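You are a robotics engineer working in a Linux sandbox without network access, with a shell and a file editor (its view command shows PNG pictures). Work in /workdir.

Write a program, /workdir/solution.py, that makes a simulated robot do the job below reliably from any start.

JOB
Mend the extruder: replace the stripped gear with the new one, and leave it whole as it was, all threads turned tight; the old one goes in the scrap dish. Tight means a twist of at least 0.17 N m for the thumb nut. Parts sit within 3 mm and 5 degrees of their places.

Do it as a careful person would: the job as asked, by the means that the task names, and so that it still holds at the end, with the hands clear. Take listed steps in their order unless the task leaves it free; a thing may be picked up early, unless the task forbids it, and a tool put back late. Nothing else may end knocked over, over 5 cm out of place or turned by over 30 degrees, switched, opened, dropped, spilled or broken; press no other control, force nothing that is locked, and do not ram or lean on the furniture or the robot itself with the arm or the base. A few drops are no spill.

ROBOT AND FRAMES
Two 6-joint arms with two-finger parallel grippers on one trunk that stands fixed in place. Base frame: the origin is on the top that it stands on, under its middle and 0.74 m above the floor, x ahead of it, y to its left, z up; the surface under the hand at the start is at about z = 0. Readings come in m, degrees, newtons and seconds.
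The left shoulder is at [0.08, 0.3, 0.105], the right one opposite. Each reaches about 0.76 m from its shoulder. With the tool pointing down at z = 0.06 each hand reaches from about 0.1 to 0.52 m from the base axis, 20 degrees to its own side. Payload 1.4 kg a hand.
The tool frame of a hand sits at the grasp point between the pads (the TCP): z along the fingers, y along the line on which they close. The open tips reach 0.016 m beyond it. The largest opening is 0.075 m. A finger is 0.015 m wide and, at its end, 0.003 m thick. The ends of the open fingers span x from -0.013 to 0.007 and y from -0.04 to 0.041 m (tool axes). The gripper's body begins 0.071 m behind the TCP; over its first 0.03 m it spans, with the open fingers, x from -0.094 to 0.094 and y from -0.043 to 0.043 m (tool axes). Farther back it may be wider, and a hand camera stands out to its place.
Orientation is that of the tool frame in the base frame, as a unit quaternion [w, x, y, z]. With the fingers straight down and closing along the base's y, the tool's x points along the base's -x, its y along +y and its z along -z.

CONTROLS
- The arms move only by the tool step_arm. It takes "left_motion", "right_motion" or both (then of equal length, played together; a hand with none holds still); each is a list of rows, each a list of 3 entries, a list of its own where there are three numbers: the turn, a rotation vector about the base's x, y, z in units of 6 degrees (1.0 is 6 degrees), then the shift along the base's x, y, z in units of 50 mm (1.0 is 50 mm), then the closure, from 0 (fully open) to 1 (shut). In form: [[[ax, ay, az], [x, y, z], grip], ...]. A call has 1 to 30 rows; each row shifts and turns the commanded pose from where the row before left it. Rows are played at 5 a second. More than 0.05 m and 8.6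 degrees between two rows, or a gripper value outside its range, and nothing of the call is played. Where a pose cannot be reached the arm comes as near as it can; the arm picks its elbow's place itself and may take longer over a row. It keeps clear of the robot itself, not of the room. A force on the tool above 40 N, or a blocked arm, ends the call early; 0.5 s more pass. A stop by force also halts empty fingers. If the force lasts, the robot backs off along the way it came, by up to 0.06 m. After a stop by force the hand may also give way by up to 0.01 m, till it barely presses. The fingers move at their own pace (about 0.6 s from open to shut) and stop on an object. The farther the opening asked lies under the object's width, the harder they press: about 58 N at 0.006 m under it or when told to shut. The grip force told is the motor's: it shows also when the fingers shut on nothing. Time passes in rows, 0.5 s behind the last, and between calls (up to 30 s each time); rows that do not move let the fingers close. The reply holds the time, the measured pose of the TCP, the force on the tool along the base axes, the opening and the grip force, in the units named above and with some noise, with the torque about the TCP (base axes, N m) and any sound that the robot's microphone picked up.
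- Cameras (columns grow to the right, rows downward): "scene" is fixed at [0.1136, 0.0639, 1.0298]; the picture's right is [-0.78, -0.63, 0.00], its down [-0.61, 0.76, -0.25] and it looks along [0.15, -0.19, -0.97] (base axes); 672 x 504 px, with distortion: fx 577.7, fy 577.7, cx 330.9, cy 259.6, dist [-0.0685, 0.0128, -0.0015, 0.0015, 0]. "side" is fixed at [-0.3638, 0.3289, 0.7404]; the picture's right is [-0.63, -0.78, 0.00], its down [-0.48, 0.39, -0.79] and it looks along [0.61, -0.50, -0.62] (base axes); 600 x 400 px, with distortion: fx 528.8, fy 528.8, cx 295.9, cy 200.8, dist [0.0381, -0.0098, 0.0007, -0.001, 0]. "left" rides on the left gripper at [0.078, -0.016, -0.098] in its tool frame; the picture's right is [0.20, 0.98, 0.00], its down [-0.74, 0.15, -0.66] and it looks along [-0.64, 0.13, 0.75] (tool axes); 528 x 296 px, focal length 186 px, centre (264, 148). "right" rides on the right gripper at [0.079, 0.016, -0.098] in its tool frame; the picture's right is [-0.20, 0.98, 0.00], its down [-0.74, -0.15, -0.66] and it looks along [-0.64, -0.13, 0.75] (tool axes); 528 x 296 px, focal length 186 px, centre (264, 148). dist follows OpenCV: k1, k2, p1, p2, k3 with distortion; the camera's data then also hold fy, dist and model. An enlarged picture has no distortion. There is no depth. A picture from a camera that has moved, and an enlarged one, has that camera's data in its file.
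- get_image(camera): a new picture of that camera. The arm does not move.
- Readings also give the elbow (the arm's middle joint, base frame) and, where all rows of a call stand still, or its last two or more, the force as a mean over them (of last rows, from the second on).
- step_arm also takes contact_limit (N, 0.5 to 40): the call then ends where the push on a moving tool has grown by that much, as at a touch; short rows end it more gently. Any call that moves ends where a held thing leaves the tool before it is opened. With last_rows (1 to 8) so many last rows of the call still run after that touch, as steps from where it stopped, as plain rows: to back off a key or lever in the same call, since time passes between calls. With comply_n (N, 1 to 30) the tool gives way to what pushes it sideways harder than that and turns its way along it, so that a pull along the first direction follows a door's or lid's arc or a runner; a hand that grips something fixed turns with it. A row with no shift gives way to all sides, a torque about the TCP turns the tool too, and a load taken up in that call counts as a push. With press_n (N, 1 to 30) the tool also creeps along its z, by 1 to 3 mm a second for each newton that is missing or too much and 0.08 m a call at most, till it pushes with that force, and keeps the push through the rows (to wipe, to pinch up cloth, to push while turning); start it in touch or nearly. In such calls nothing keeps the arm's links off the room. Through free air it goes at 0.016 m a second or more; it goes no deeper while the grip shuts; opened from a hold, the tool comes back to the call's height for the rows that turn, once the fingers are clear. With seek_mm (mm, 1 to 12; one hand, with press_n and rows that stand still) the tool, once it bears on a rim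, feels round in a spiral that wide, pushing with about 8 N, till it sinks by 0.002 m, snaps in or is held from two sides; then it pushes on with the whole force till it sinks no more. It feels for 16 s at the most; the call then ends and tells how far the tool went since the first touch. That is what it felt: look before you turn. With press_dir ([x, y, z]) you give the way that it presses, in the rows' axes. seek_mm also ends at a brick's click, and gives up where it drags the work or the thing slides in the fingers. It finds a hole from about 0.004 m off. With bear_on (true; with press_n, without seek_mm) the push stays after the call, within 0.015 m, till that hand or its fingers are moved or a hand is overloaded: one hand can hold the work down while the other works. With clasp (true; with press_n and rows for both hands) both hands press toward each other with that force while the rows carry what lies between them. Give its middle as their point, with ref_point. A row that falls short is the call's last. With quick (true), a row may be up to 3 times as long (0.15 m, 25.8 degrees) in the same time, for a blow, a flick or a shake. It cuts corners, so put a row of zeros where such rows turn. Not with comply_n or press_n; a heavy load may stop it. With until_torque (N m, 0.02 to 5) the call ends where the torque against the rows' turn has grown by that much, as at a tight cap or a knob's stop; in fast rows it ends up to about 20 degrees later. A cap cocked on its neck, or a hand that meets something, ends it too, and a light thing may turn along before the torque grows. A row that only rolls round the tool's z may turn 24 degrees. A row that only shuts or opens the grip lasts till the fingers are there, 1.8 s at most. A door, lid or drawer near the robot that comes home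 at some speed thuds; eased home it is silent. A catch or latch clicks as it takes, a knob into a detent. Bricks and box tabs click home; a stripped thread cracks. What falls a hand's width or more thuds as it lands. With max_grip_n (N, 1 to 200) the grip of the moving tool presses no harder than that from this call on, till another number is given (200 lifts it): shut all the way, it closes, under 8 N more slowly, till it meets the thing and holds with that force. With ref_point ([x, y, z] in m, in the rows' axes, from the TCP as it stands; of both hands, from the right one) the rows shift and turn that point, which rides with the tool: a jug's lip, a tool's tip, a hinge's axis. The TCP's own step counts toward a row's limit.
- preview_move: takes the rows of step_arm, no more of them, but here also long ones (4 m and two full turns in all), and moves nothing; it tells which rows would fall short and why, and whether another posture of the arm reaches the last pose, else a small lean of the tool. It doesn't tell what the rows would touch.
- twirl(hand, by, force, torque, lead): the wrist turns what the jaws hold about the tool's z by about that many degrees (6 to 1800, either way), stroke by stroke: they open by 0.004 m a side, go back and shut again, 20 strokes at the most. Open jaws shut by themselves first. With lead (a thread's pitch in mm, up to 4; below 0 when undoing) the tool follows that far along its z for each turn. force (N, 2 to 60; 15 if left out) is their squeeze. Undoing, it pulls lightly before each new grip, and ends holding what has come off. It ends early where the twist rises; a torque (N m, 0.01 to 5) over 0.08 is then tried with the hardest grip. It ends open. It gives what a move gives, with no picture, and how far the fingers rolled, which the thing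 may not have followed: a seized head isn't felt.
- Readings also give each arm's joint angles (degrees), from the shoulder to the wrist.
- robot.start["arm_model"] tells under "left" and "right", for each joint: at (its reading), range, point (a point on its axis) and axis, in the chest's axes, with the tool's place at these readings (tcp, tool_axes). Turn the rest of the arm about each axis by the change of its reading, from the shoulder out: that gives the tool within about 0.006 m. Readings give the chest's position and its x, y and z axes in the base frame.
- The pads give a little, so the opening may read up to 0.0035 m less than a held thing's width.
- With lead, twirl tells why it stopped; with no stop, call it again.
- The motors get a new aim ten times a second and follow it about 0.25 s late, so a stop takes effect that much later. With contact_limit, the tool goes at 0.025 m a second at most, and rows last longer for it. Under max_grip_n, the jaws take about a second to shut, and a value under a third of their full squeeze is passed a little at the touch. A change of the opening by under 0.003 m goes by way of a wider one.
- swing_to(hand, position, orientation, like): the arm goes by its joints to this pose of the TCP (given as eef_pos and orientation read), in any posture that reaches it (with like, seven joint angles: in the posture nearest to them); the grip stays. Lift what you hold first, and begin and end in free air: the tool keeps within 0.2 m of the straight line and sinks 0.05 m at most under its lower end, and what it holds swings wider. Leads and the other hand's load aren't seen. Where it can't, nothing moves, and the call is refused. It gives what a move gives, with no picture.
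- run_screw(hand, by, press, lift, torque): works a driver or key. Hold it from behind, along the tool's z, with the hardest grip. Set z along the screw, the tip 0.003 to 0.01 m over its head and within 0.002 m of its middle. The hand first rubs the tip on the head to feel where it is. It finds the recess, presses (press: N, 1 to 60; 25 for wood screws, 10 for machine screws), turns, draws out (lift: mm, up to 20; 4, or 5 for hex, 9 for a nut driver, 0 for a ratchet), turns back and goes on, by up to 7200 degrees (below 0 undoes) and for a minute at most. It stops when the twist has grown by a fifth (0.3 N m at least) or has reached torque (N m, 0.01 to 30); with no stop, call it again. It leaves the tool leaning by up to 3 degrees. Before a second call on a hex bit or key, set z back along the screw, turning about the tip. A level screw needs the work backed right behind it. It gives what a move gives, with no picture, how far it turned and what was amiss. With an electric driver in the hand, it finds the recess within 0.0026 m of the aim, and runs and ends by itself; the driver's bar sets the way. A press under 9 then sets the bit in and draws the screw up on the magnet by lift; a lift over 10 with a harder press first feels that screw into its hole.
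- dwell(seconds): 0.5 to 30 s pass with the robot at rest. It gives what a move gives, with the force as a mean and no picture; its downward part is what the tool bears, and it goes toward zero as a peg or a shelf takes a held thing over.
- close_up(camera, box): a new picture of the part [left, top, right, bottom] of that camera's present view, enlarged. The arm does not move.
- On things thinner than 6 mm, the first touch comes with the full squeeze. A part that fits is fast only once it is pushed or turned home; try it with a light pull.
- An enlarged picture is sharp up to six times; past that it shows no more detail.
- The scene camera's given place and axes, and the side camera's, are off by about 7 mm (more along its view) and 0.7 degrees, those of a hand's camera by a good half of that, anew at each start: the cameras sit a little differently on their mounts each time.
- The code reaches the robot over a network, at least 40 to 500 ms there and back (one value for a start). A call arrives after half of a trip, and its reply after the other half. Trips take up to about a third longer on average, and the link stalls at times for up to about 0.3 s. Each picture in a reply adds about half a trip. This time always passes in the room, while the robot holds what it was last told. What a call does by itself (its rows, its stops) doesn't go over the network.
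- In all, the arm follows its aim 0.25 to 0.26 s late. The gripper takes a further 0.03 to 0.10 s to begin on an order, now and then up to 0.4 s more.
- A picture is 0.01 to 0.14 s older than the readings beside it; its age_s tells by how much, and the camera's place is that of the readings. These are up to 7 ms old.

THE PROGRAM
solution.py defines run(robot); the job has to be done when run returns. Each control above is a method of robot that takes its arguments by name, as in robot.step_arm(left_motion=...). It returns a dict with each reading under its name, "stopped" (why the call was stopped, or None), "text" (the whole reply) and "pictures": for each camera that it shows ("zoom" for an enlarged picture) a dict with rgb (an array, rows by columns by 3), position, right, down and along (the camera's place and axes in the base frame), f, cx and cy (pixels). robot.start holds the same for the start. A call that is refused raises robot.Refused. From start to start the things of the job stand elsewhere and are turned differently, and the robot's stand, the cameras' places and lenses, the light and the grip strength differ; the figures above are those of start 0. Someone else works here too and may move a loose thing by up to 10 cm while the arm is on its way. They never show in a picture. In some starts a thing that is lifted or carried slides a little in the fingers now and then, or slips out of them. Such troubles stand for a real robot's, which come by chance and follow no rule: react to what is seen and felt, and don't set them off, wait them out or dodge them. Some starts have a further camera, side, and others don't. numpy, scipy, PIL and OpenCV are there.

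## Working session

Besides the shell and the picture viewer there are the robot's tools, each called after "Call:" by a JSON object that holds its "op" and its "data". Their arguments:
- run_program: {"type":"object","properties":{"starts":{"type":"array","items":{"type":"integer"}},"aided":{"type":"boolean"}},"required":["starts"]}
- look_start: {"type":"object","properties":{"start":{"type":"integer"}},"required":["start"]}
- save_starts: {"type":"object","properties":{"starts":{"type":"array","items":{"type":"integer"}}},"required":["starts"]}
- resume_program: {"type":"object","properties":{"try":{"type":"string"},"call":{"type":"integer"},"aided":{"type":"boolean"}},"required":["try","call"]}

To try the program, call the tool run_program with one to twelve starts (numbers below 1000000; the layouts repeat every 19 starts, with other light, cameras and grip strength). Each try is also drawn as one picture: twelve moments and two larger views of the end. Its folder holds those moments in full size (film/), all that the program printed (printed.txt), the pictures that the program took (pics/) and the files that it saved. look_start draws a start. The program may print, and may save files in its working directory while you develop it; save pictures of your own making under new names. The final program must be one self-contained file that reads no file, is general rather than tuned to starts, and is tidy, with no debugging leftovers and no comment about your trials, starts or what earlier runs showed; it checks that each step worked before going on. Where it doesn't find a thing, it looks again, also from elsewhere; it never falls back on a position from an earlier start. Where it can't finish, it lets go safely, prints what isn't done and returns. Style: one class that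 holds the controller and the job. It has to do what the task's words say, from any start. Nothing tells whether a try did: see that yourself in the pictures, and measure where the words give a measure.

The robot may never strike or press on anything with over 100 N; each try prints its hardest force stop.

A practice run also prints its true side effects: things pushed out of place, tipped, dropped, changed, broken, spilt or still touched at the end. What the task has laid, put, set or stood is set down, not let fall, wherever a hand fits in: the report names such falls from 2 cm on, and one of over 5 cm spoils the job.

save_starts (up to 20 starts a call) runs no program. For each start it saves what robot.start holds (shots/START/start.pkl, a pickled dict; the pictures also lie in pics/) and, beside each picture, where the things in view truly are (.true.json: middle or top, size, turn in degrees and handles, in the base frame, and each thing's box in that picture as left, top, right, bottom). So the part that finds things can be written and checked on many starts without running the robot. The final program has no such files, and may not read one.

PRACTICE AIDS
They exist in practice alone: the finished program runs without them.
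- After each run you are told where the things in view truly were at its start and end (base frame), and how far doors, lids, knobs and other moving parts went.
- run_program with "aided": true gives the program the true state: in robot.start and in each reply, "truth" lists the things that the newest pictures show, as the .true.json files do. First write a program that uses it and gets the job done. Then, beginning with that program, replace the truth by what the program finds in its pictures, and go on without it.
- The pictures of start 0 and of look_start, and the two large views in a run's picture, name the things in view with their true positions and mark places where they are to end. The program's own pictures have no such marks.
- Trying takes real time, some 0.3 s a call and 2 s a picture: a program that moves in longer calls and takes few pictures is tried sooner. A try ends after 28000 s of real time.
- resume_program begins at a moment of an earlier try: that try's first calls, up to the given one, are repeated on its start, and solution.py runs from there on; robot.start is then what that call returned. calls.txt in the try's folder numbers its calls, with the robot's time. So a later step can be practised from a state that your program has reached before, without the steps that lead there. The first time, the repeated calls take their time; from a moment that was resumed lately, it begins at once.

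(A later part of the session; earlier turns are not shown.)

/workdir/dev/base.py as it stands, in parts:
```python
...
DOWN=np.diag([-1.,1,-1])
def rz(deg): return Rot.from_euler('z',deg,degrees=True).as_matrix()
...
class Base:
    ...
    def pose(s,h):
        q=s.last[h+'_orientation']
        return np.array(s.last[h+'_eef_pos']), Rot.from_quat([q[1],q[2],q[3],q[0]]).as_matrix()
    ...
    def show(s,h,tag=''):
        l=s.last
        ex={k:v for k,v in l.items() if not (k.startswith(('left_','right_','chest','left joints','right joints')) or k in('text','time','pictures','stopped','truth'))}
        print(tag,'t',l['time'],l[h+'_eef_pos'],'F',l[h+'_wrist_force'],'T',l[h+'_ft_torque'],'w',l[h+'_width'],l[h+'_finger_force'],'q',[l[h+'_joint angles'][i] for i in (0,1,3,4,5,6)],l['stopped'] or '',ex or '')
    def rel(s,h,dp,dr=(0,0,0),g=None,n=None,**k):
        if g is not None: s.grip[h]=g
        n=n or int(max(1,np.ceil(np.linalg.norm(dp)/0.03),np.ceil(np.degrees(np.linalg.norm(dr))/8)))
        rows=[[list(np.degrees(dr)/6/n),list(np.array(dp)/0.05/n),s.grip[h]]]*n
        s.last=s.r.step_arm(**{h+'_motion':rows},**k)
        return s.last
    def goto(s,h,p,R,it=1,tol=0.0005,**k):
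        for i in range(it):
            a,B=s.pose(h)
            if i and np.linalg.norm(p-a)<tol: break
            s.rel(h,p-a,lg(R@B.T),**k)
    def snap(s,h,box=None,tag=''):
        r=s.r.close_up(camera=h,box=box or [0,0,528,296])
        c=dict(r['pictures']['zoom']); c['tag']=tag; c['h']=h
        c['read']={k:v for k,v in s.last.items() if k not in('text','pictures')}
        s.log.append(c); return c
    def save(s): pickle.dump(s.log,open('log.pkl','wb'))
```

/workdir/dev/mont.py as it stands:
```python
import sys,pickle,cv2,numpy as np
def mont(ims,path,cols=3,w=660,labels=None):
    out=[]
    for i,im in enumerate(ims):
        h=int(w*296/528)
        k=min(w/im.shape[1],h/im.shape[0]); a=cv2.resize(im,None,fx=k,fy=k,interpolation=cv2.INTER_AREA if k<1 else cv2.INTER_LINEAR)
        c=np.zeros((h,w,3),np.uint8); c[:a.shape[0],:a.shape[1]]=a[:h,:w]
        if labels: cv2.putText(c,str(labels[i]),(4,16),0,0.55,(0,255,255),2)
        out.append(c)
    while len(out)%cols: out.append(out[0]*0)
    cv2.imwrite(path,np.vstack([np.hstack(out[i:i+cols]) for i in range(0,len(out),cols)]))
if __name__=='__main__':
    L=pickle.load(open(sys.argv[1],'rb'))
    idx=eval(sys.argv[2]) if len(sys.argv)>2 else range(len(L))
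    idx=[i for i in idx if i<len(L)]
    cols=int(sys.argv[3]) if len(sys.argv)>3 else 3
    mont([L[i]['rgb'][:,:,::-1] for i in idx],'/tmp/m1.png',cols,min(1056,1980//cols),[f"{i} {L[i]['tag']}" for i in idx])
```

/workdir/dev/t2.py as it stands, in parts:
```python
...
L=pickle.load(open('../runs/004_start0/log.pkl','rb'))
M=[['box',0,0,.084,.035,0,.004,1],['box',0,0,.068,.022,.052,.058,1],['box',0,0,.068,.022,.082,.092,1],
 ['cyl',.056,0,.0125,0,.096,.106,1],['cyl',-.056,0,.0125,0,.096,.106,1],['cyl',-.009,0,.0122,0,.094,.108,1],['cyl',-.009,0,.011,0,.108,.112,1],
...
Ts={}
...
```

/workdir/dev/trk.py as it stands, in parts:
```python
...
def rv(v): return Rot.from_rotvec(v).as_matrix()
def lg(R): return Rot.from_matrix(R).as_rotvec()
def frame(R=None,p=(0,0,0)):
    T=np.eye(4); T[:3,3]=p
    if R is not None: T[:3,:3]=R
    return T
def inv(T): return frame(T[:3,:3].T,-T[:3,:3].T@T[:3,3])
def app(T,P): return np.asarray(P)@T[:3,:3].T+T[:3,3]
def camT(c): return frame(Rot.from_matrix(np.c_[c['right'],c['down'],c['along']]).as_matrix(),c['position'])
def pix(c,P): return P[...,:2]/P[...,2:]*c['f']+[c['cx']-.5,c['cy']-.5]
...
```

View /tmp/m1.png

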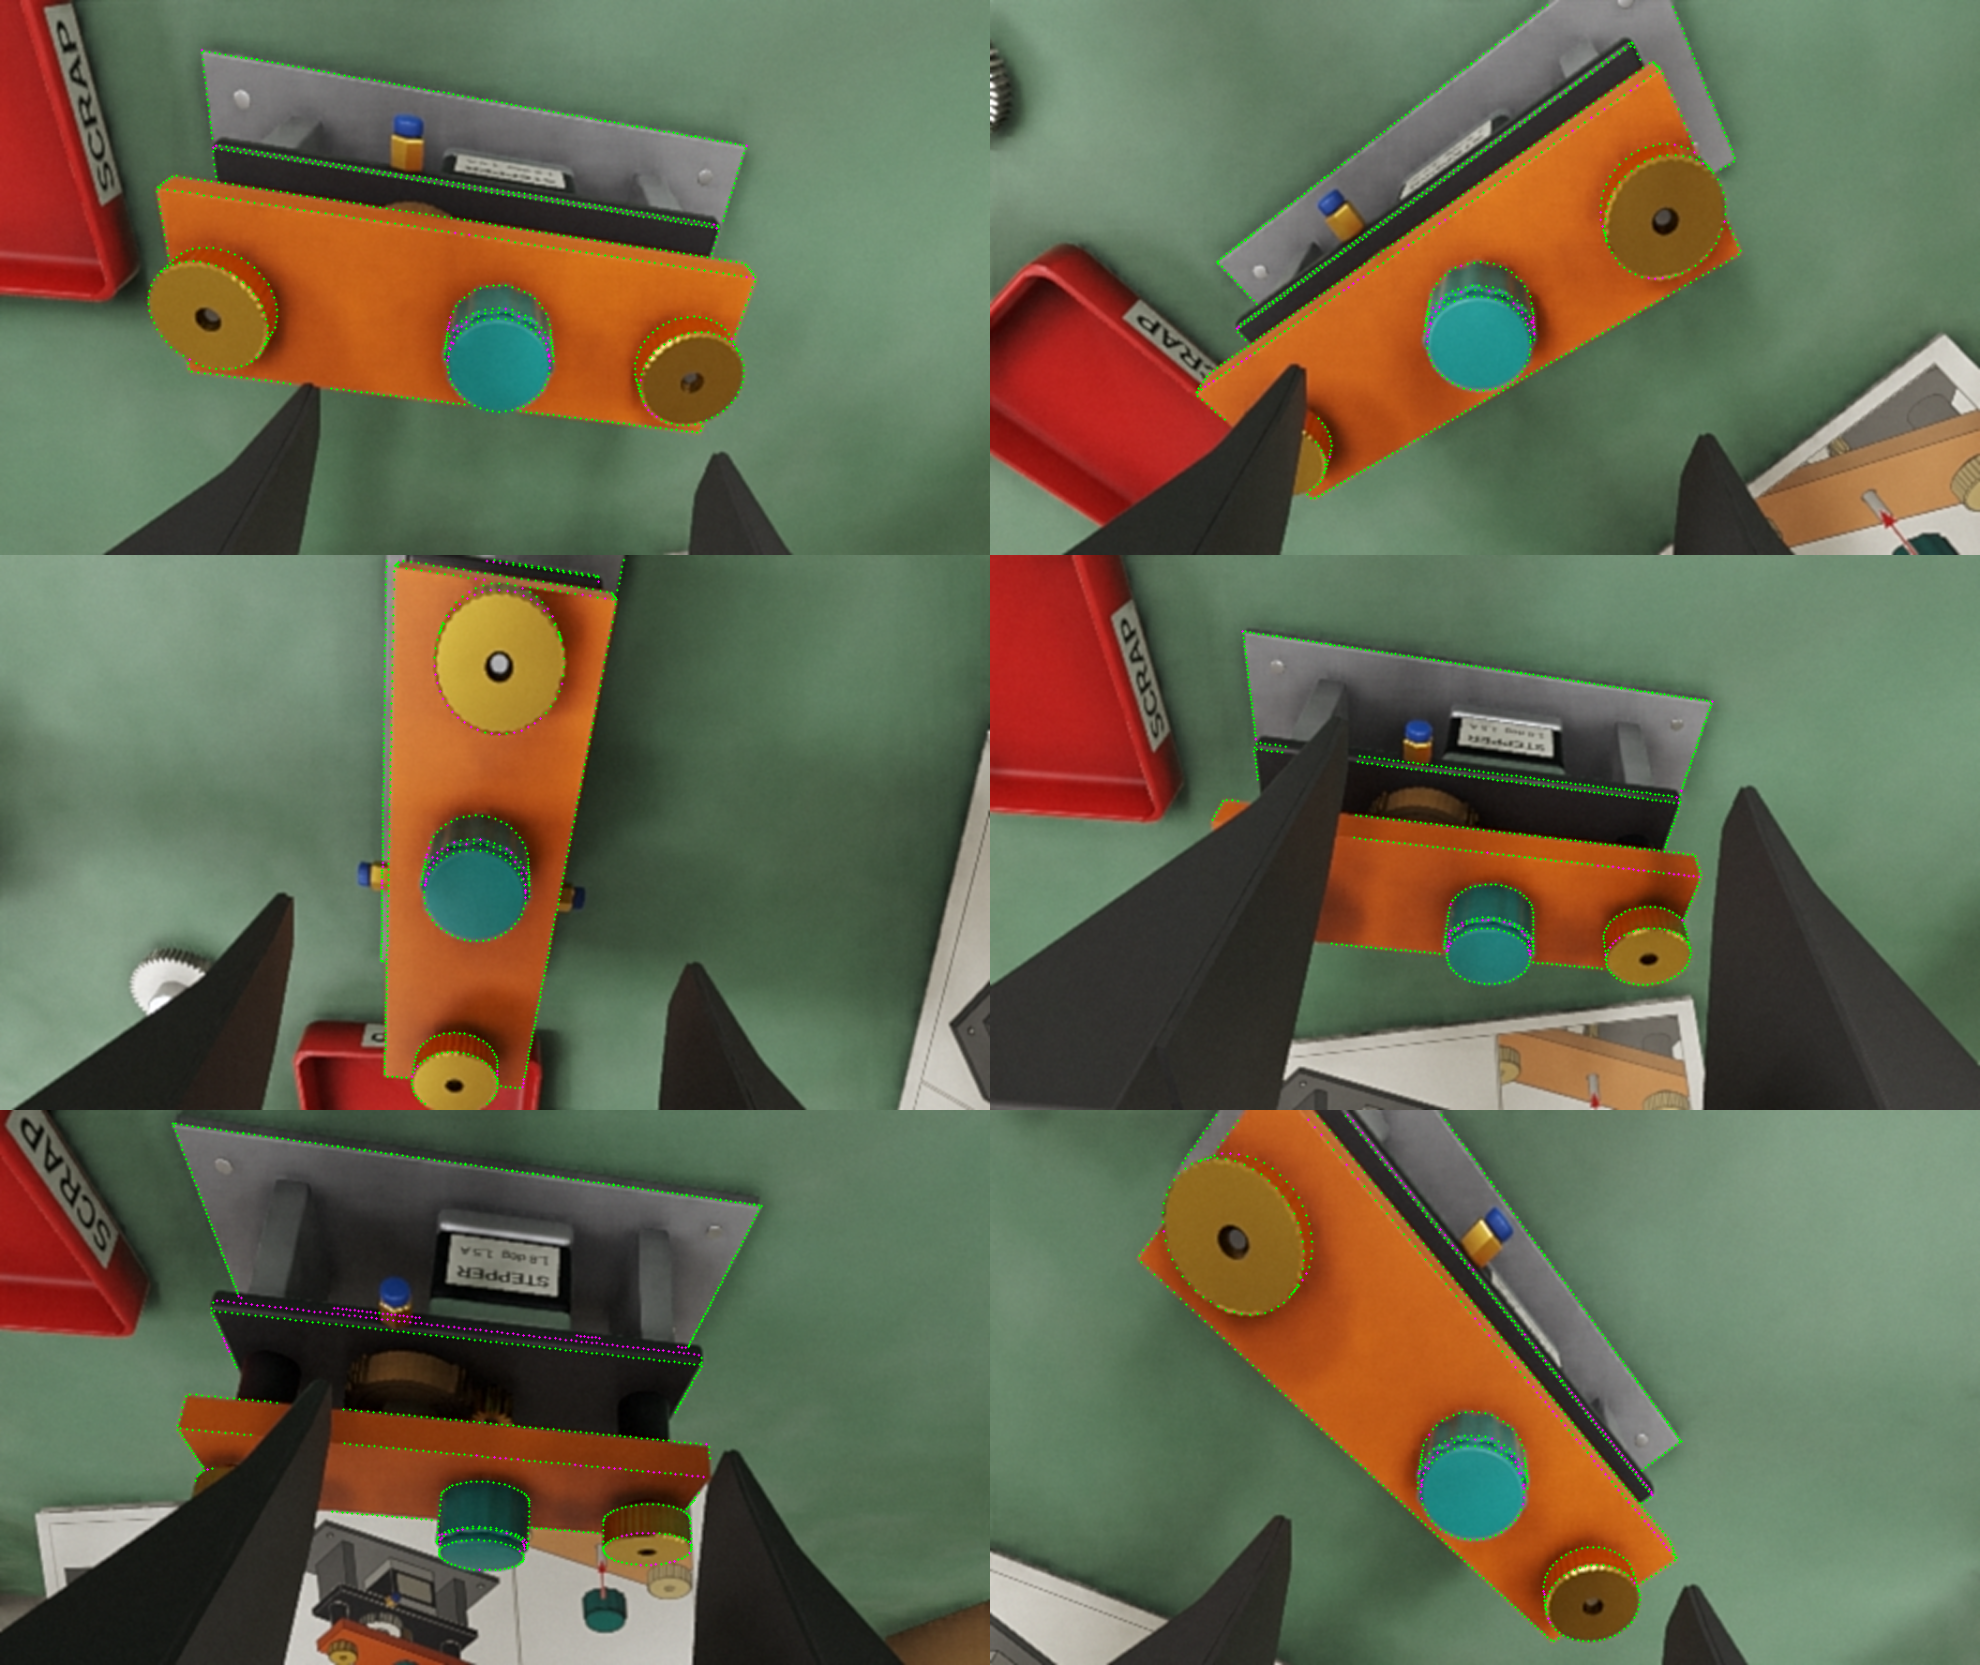

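```bash
cd /workdir/dev; sed -i "s/^M=\[\['box',0,0,.084,.035,0,.004,1\],\['box',0,0,.068,.022,.052,.058,1\]/M=[['box',0,0,.085,.035,0.0039,.004,1],['box',0,0,.0678,.022,.0503,.056,1]/; s/^pars=.*/pars=[([0],3),([0],4),([1],3),([1],4),([1],5),([1],6),([3,4],3),([3,4],5),([5],3),([5],5),([5],6),([6],3),([6],6),([3,4],6)]/" t2.py; python3 t2.py | tail -7
cat > t3.py <<'E'
from trk import *; import pickle; from kin import Kin
from scipy.optimize import least_squares
L=pickle.load(open('../runs/004_start0/log.pkl','rb')); Ts=pickle.load(open('/tmp/Ts.pkl','rb'))
st=pickle.load(open('../shots/0/start.pkl','rb'))
E=frame(rv([0,0,-np.pi/2]),[.235,.03,0])
def toolT(r,h):
    q=r[h+'_orientation']; return frame(Rot.from_quat([q[1],q[2],q[3],q[0]]).as_matrix(),r[h+'_eef_pos'])
for h in ('left','right'):
    k=Kin(st,h); V=[i for i in Ts if L[i]['h']==h and i not in (47,15)]
    def res(x):
        out=[]
        for i in V:
            c=L[i]; q=np.radians(np.array(c['read'][h+'_joint angles'])[[0,1,3,4,5,6]])
            a,A=k.fk(q); b,B=k.fk(q+x[:6])
            C=frame(B,b)@inv(frame(A,a))@camT(c)@frame(rv(x[9:12]),x[6:9])
            D=C@Ts[i]  # extruder as placed by model
            out.append(np.r_[(app(D,[0,0,.1])-app(E,[0,0,.1]))*1000/0.3,np.degrees(lg(D[:3,:3]@E[:3,:3].T))/0.3])
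        return np.r_[np.ravel(out),x[:6]/0.05,x[6:9]/0.004,x[9:]/0.007]
    s=least_squares(res,np.zeros(12),loss='soft_l1')
    print(h,np.degrees(s.x[:6]).round(2),(s.x[6:9]*1000).round(1),np.degrees(s.x[9:]).round(2))
    for i,r in zip(V,s.fun[:-12].reshape(-1,6)*.3): print(i,r.round(2),L[i]['read'][h+'_wrist_force'])
for s in range(0,19,3):
    d=pickle.load(open(f'../shots/{s}/start.pkl','rb'))
    for h in ('left','right'):
        M=inv(toolT(d,h))@camT(d['pictures'][h]); print(s,h,(M[:3,3]*1000).round(1),np.degrees(lg(M[:3,:3])).round(2),end=' | ')
    print()
E
python3 t3.py
```

```text
box [ 0.    0.   85.03 34.94  3.9   4.  ]
box [ 0.    0.   67.65 21.99 51.48 55.4 ]
box [ 0.  0. 68. 22. 82. 92.]
cyl [ 56.     0.    12.52   0.    96.78 105.36]
cyl [-56.     0.    12.52   0.    96.78 105.36]
cyl [ -9.     0.    12.58   0.    94.49 107.77]
cyl [ -9.     0.    11.62   0.   107.77 111.06]
left [-0.8   0.45  0.56 -0.1  -0.98 -3.81] [0.2 2.8 1.9] [-0.11  0.82  0.95]
9 [ 0.33  1.01 -0.3   0.16  0.49  0.07] [-1.0, 2.4, -2.4]
11 [-0.72  0.36 -0.3  -0.23  0.12 -0.21] [-2.1, 0.9, -1.6]
13 [ 0.06 -0.28  0.35 -0.93 -0.09 -0.01] [0.2, 0.0, 0.0]
17 [ 0.71  0.81 -0.21 -0.45 -0.04  0.15] [1.8, -2.9, 0.5]
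19 [-0.41 -0.22  0.08 -0.15  0.02 -0.12] [-2.1, 1.7, -0.8]
21 [-0.31 -1.07  0.72 -0.38 -0.19 -0.04] [0.6, -2.0, 1.3]
23 [-0.11  1.04 -0.2  -0.25  0.34  0.04] [-2.6, 1.5, -1.6]
25 [-0.31 -1.4   0.32 -0.11  0.45 -0.05] [-0.6, 0.8, -0.8]
27 [-0.13 -0.65  0.16 -0.09  0.31  0.48] [0.3, -2.5, 0.3]
29 [ 0.02  1.06 -0.35  0.04  0.67  0.06] [-1.1, 1.1, -0.9]
31 [ 1.36  0.43 -0.02 -0.17  0.94  0.14] [0.2, 1.0, -0.5]
right [ 1.8  -0.09  0.97 -2.75  0.17 -0.82] [ 1.6  4.  -7.4] [-1.11  0.2   0.1 ]
41 [ 0.84 -0.13 -0.49 -0.37  0.08 -0.06] [-1.6, -0.7, -0.8]
43 [-0.7   0.64 -0.18 -0.05  0.14  0.37] [-0.8, -1.3, -1.4]
45 [ 0.28 -0.14  1.23 -0.02  0.46  0.3 ] [0.9, 2.8, 0.0]
49 [ 2.29 -0.05 -0.41  0.24  0.27  0.  ] [0.4, 3.2, 0.5]
51 [-1.74  0.85  0.5   0.05  0.22  0.29] [0.0, -0.6, -0.9]
53 [ 0.02  0.2   0.88  0.55 -0.11  0.38] [0.2, -0.6, 0.5]
55 [ 0.22 -0.35  0.28  0.1   0.39  0.07] [-0.4, -0.5, 0.7]
57 [-0.32 -1.66 -0.03 -0.25  0.    0.2 ] [1.8, 2.0, 0.4]
59 [ 1.24 -1.24 -0.09  0.59 -0.43  0.15] [-0.2, -0.5, -1.5]
61 [-1.63  0.72  0.11 -0.23  0.23  0.3 ] [1.3, 1.4, 0.4]
63 [ 0.16  0.69 -0.55 -0.44  0.38 -0.05] [0.3, -0.1, -1.0]
0 left [ 78.4 -16.2 -97.3] [-34.26 -28.09  74.7 ] | 0 right [ 78.7  16.1 -97.8] [-29.51 -36.32  96.94] | 
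3 left [ 78.5 -15.6 -97.3] [-34.14 -27.85  74.66] | 3 right [ 78.2  16.2 -97.9] [-29.41 -36.18  96.8 ] | 
6 left [ 78.5 -15.6 -97.5] [-34.28 -27.93  74.62] | 6 right [ 78.5  16.1 -97.9] [-29.48 -36.28  96.82] | 
9 left [ 78.  -16.9 -97.1] [-34.32 -28.07  74.71] | 9 right [ 79.1  16.4 -98.1] [-29.48 -36.36  96.9 ] | 
12 left [ 78.7 -16.4 -97.1] [-34.38 -27.96  74.6 ] | 12 right [ 78.9  16.1 -97.8] [-29.56 -36.11  96.81] | 
15 left [ 78.5 -16.8 -97.7] [-34.37 -27.92  74.62] | 15 right [ 78.9  16.2 -98.1] [-29.63 -36.17  96.84] | 
18 left [ 78.4 -16.7 -97.4] [-34.31 -28.03  74.68] | 18 right [ 79.2  16.2 -97.6] [-29.51 -36.32  96.84] | 
```

```bash
cd /workdir; ls runs dev; cat > solution.py <<'E'
import sys; sys.path.insert(0,'/workdir/dev')
from base import *
def run(robot):
    b=Base(robot)
    b.goto('left',np.array([0.25,0.25,0.16]),DOWN)
    b.goto('right',np.array([0.25,-0.25,0.16]),DOWN)
    Rr=rv(np.radians([35,0,0]))@rz(90)@DOWN
    b.goto('right',np.array([0.22,-0.13,0.17]),Rr,it=2); b.show('right')
    def view(tag):
        b.rel('left',[0,0,0],n=3)
        c=b.snap('right',tag=tag)
        p,_=b.pose('left')
        d=p+[0,0,0.015]-c['position']; z=d@c['along']
        u=c['cx']+c['f']*(d@c['right'])/z; v=c['cy']+c['f']*(d@c['down'])/z
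        u=int(np.clip(u,88,440)); v=int(np.clip(v,50,246))
        b.snap('right',[u-88,v-50,u+88,v+50],tag); b.show('left',tag)
    for yaw,g in ((0,1),(0,0.6),(-45,0.6),(-90,0.6),(-90,1)):
        b.grip['left']=g
        b.goto('left',np.array([0.24,0.02,0.15]),rz(yaw)@DOWN,it=2); view(f'{yaw} {g}')
    b.goto('left',np.array([0.27,0.28,0.14]),DOWN,it=2)
    for g in (0,0.25,0.5,0.75,1):
        b.rel('left',[0,0,0],g=g,n=5); b.snap('left',[190,95,340,179],f'fing{g}'); b.show('left')
    b.save()
E
```

```text
dev:
__pycache__
base.py
kin.py
mont.py
t1.py
t2.py
t3.py
trk.py

runs:
002_start0
003_start0
004_start0
```

Call:
{"op": "run_program", "data": {"starts": [0]}}

```text
start 0: the program ran to its end; ended at 41 s after 40 calls; force stops 0; side effects: none; picture: runs/005_start0/film.png
truly, at the start (base frame, m): new gear middle [0.113, -0.08, 0.01], turned -165.0 degrees; extruder cover middle [0.235, 0.03, 0.087], turned -90.0 degrees; thumb nut middle [0.235, 0.086, 0.099], turned -90.0 degrees; thumb nut middle [0.235, -0.026, 0.099], turned -90.0 degrees; feed knob middle [0.235, 0.039, 0.103], turned -90.0 degrees; stripped gear middle [0.235, 0.015, 0.069], turned -90.0 degrees; scrap top [0.222, -0.133, 0.004], turned -176.0 degrees; scrap dish middle [0.222, -0.133, 0.013], turned -176.0 degrees; leaflet middle [0.531, -0.01, 0.133], turned -72.0 degrees; filament spool middle [0.615, -0.51, 0.033], turned 144.0 degrees; stock carton middle [0.615, 0.55, 0.055], turned -95.0 degrees
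truly, at the end (base frame, m): new gear middle [0.113, -0.08, 0.01], turned -165.0 degrees; extruder cover middle [0.235, 0.03, 0.087], turned -90.0 degrees; thumb nut middle [0.235, 0.086, 0.099], turned -90.0 degrees; thumb nut middle [0.235, -0.026, 0.099], turned -90.0 degrees; feed knob middle [0.235, 0.039, 0.103], turned -90.0 degrees; stripped gear middle [0.235, 0.015, 0.069], turned -90.0 degrees; scrap top [0.222, -0.133, 0.004], turned -176.0 degrees; scrap dish middle [0.222, -0.133, 0.013], turned -176.0 degrees; leaflet middle [0.531, -0.01, 0.133], turned -72.0 degrees; stock carton middle [0.615, 0.55, 0.055], turned -95.0 degrees
 t 7.5 [0.2195, -0.1289, 0.1711] F [0.5, 0.2, 1.3] T [-0.01, 0.03, -0.06] w 0.075 0.2 q [34.9, -22.6, 114.5, 65.9, 61.7, -50.3]  
0 1 t 11.9 [0.2401, 0.0198, 0.1504] F [-1.2, 1.9, -0.8] T [-0.02, 0.02, -0.05] w 0.0 44.3 q [51.3, 19.9, 75.3, 84.9, 90.0, 51.6]  
0 0.6 t 14.4 [0.2399, 0.0198, 0.1504] F [-1.2, 1.8, -0.6] T [-0.02, 0.03, -0.01] w 0.03 0.1 q [51.3, 19.9, 75.3, 84.9, 90.0, 51.7]  
-45 0.6 t 18.7 [0.241, 0.0204, 0.1499] F [-1.3, 2.0, -0.6] T [-0.02, 0.03, 0.02] w 0.03 0.0 q [55.9, 24.1, 69.6, 86.3, 90.2, 9.8]  
-90 0.6 t 23.0 [0.241, 0.0204, 0.1514] F [-1.2, 2.8, -0.7] T [-0.04, -0.01, 0.01] w 0.03 0.1 q [61.0, 22.6, 71.3, 86.0, 90.2, -30.2]  
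-90 1 t 26.8 [0.24, 0.02, 0.1498] F [0.3, 0.1, -0.2] T [-0.02, -0.02, 0.01] w 0.0 44.4 q [60.9, 22.6, 71.6, 85.7, 89.9, -29.5]  
 t 33.1 [0.2701, 0.2802, 0.1399] F [-0.1, 0.8, 0.9] T [0.04, -0.02, -0.03] w 0.0747 0.1 q [4.3, -3.8, 104.8, 78.9, 89.8, 4.6]  
 t 35.1 [0.2701, 0.2802, 0.14] F [0.2, 1.1, 0.6] T [-0.04, 0.02, 0.0] w 0.0566 0.0 q [4.3, -3.8, 104.8, 78.9, 89.8, 4.6]  
 t 37.2 [0.2702, 0.2803, 0.14] F [0.6, -0.1, 0.0] T [0.01, -0.02, -0.01] w 0.0376 0.0 q [4.3, -3.8, 104.8, 78.9, 89.8, 4.6]  
 t 39.2 [0.2702, 0.2803, 0.14] F [0.3, 0.2, -0.7] T [0.03, 0.02, -0.04] w 0.0186 0.2 q [4.3, -3.8, 104.8, 78.9, 89.8, 4.6]  
 t 41.2 [0.2702, 0.2803, 0.14] F [0.4, 0.1, -0.2] T [0.03, 0.01, 0.02] w 0.0 44.7 q [4.3, -3.8, 104.8, 78.9, 89.8, 4.6]
```

```bash
cd /workdir/dev; python3 mont.py $(ls -d ../runs/*/ | tail -1)log.pkl "[0,1,3,5,7,9,10,12,14]" 3
```

```text
(no output)
```

View /tmp/m1.png

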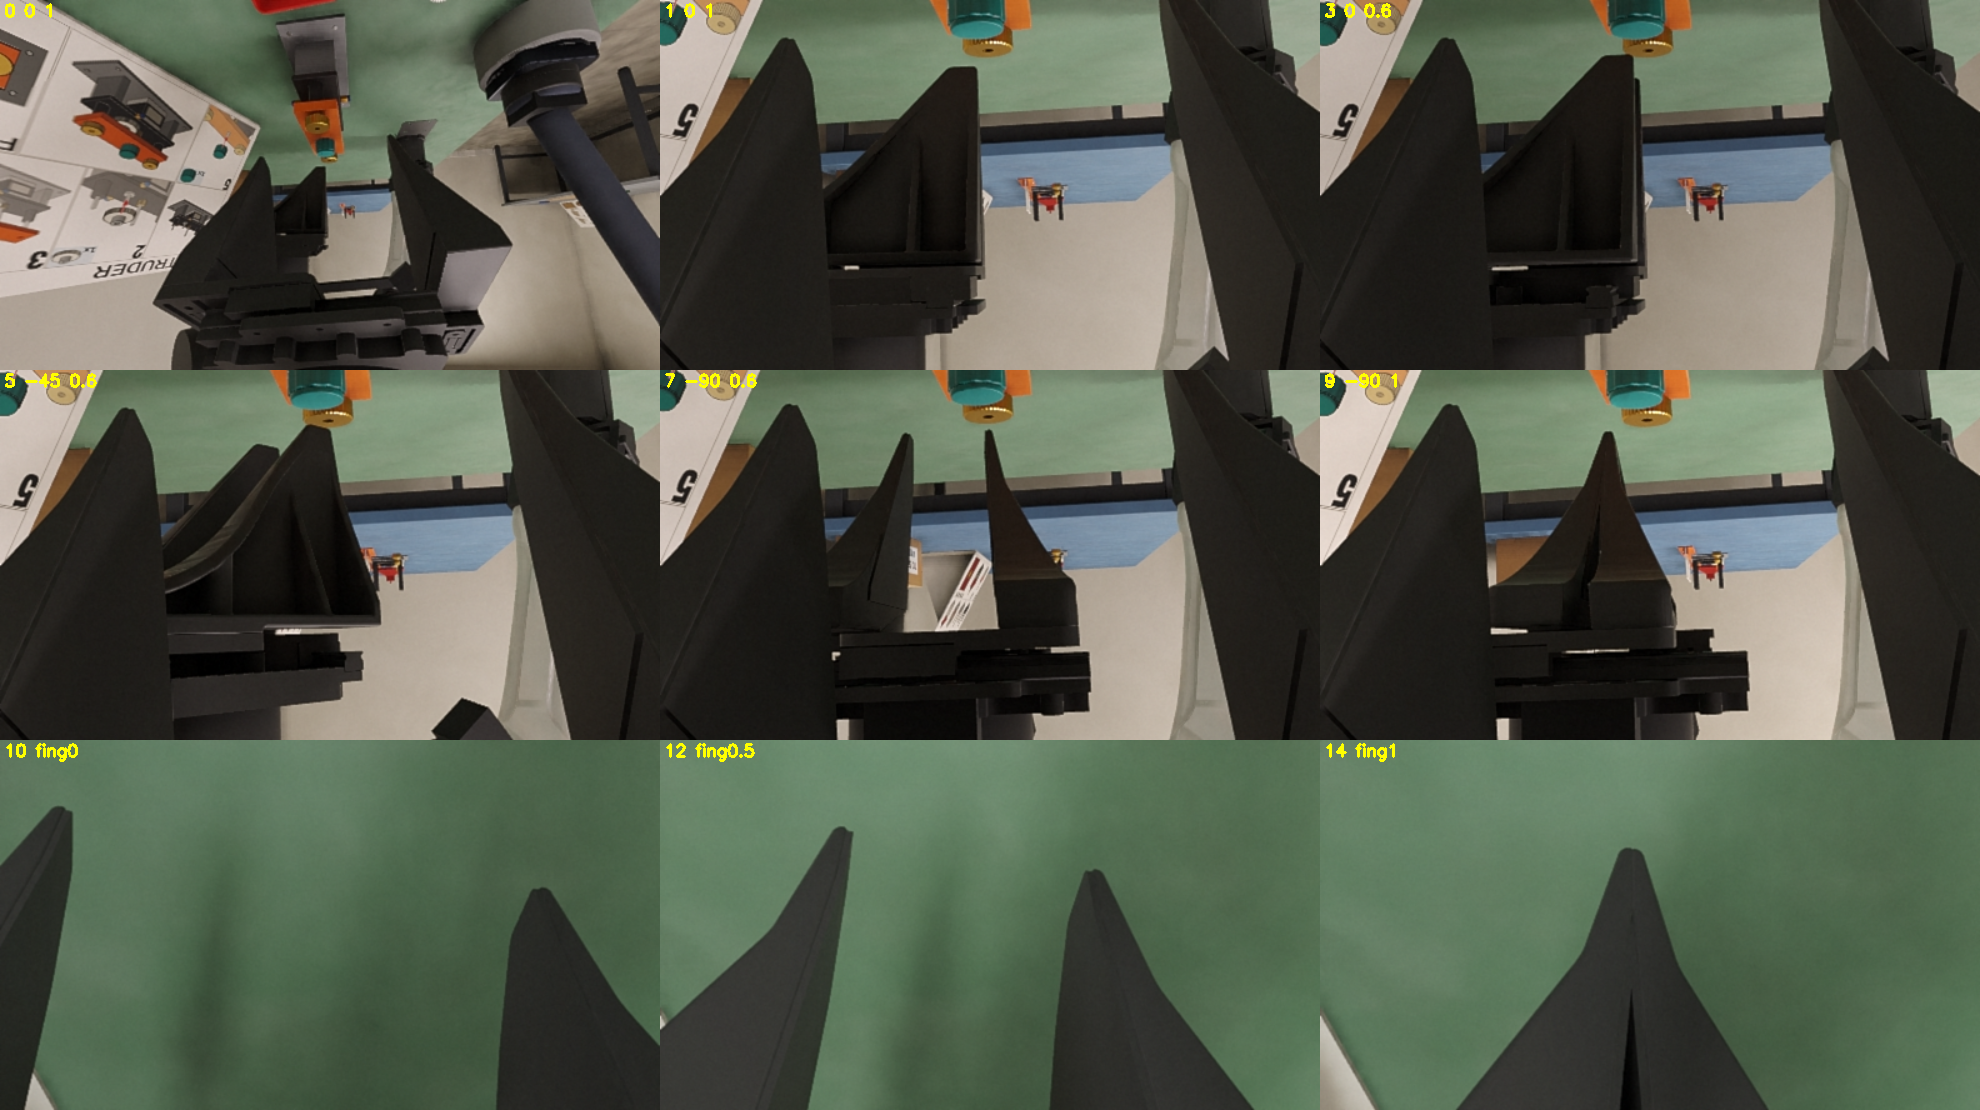

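```bash
cd /workdir/dev; cat > t4.py <<'E'
from trk import *; import pickle
def toolT(r,h):
    q=r[h+'_orientation']; return frame(Rot.from_quat([q[1],q[2],q[3],q[0]]).as_matrix(),r[h+'_eef_pos'])
def rect(c,M,z=0.016,res=0.0001):
    # resample on the plane x=0.006 of the tool: columns y, rows z
    ys=np.arange(-0.055,0.055,res); zs=np.arange(0.034,-0.02,-res)
    P=np.stack(np.broadcast_arrays(0.006,ys[None,:],zs[:,None]),-1)
    u=pix(c,app(inv(M),P)).astype(np.float32)
    return cv2.remap(c['rgb'].astype(np.float32),u[...,0],u[...,1],cv2.INTER_CUBIC,borderMode=cv2.BORDER_REPLICATE),ys,zs
def tips(c,M):
    im,ys,zs=rect(c,M); g=cv2.GaussianBlur(im[...,1],(0,0),1.5); out=[]
    for sel in (ys<0,ys>0):
        a=g[:,sel]; lo=np.percentile(a[-120:],8); hi=np.median(a[:250]); 
        if hi-lo<20: return None
        m=(a<(lo+hi)/2).astype(np.uint8); n,lab,st,_=cv2.connectedComponentsWithStats(m)
        k=1+st[1:,4].argmax(); m=lab==k; w=m.sum(1); r=np.argmax(w>=12)
        out.append((ys[sel][m[r+10:r+20].any(0)].mean(),zs[r],w[r+15]/10))
    return np.array(out)
def solve(c,M,w):
    t=tips(c,M)
    if t is None: return None
    P=np.c_[[.006]*2,t[:,0],t[:,1]]; e=M[:3,3]; mid=P.mean(0); k=(w+0.002)/(P[1,1]-P[0,1])
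    return np.r_[(e+(mid-e)*k),t[1,1]-t[0,1]]*1000,t[:,2]
if __name__=='__main__':
  for h in ('left','right'):
    A=[]
    for s in range(19):
        d=pickle.load(open(f'../shots/{s}/start.pkl','rb')); c=d['pictures'][h]; M=inv(toolT(d,h))@camT(c)
        r=solve(c,M,.075)
        if r is not None and abs(r[0][3])<1.5 and r[1].max()<6: A.append(r[0]); print(h,s,r[0].round(1),r[1])
    print(np.mean(A,0).round(2),np.std(A,0).round(2),len(A))
  for run,idx in (('005',range(10,14)),('004',(0,1,3,5,32,33,35,37))):
    L=pickle.load(open(f'../runs/{run}_start0/log.pkl','rb'))
    for i in idx:
        c=L[i];h=c['h'];M=inv(toolT(c['read'],h))@camT(c); r=solve(c,M,c['read'][h+'_width']); print(h,c['tag'],(M[:3,3]*1000).round(1),r and (r[0].round(1),r[1]))
E
python3 t4.py
```

```text
left 0 [ 8.8 -4.4 13.2  1.2] [3.2 3.8]
left 1 [ 9.9  0.1 14.1 -0.2] [3.1 3.7]
left 4 [ 6.6 -3.1 10.1  1. ] [2.5 3.7]
left 7 [ 9.3  2.2 14.8  1.3] [2.8 3.7]
left 9 [ 3.   2.6 16.9  0. ] [3.1 3.5]
left 10 [ 1.3  2.7 20.2  0.1] [2.8 3.6]
left 12 [ 4.9  2.5 13.4  0.8] [2.8 3.8]
left 13 [10.1  1.9  8.1 -0.5] [3.2 4.1]
left 16 [ 3.7 -1.4 16.9  1. ] [3.1 3.3]
left 17 [ 7.2 -1.5 11.3  0.1] [3.5 3.9]
[ 6.48  0.16 13.88  0.48] [2.97 2.49 3.39 0.61] 10
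right 1 [ 6.7 -1.4  7.8  0.6] [4.  3.3]
right 2 [11.4  1.  13.9  0.9] [4.  3.5]
right 3 [ 4.  -1.  13.1 -1.2] [3.9 3.2]
right 4 [ 2.7 -2.8  7.2 -0.1] [3.7 3.1]
right 5 [ 4.  -0.  12.4  0.6] [3.8 3.2]
right 6 [ 9.3 -0.6 14.1  0. ] [3.6 3.2]
right 7 [ 2.7  4.5 11.2  0.3] [3.8 3.1]
right 10 [ 4.8  1.4 12.3  0.5] [3.6 2.9]
right 11 [10.7  2.9  9.5 -1. ] [3.4 3.7]
right 12 [13.6 -1.8  7.1 -0.1] [3.9 3.4]
right 14 [ 6.7  2.8 13.1  0.6] [3.6 3.3]
right 15 [ 4.9  4.1 18.2 -0.2] [3.4 3.4]
right 16 [ 2.2 -0.7 11.   1.3] [3.1 3.3]
right 17 [ 9.4 -2.5 15.3 -1.2] [4.1 3.2]
right 18 [ 6.8  0.1 22.6  1.1] [3.8 3. ]
[ 6.66  0.39 12.6   0.14] [3.41 2.23 4.01 0.76] 15
left fing0 [ 78.3 -16.5 -97.1] (array([ 8.6, -4.3, 13.8,  1.1]), array([3.5, 3.8]))
left fing0.25 [ 78.3 -16.5 -97. ] (array([ 9.1, -4.4, 13. ,  0.9]), array([3.3, 3.8]))
left fing0.5 [ 78.4 -16.5 -97. ] (array([ 9.9, -4.6, 11.9,  0.6]), array([3.3, 3.6]))
left fing0.75 [ 78.4 -16.4 -97. ] (array([11.8, -4.9,  8.8,  0.2]), array([3.2, 3.3]))
left fing [ 78.3 -16.2 -97.2] (array([ 8.8, -4.1, 13.3,  1.3]), array([3.2, 4. ]))
left fing3 [ 78.3 -16.2 -97.2] (array([ 8.8, -4.1, 13.6,  1.3]), array([3.5, 3.9]))
left fing3 [ 78.2 -16.2 -97.4] (array([ 9.1, -4.3, 12.6,  0.9]), array([3.3, 3.7]))
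left fing3 [ 78.  -16.5 -97.4] (array([10. , -4.8, 10.8,  0.5]), array([3.2, 3.5]))
right fing [ 78.7  16.2 -97.3] (array([ 8. , -2.9, 21. , -1.6]), array([3.3, 3.2]))
right fing3 [ 78.7  16.2 -97.3] (array([ 8. , -2.9, 21.2, -1.4]), array([3.8, 3.3]))
right fing3 [ 78.5  16.2 -97.4] (array([ 8.3, -2.6, 20.4, -1. ]), array([3.7, 3.1]))
right fing3 [ 78.4  16.  -97.5] (array([ 9.4, -2.3, 18.7, -0.6]), array([3.4, 3.2]))
```

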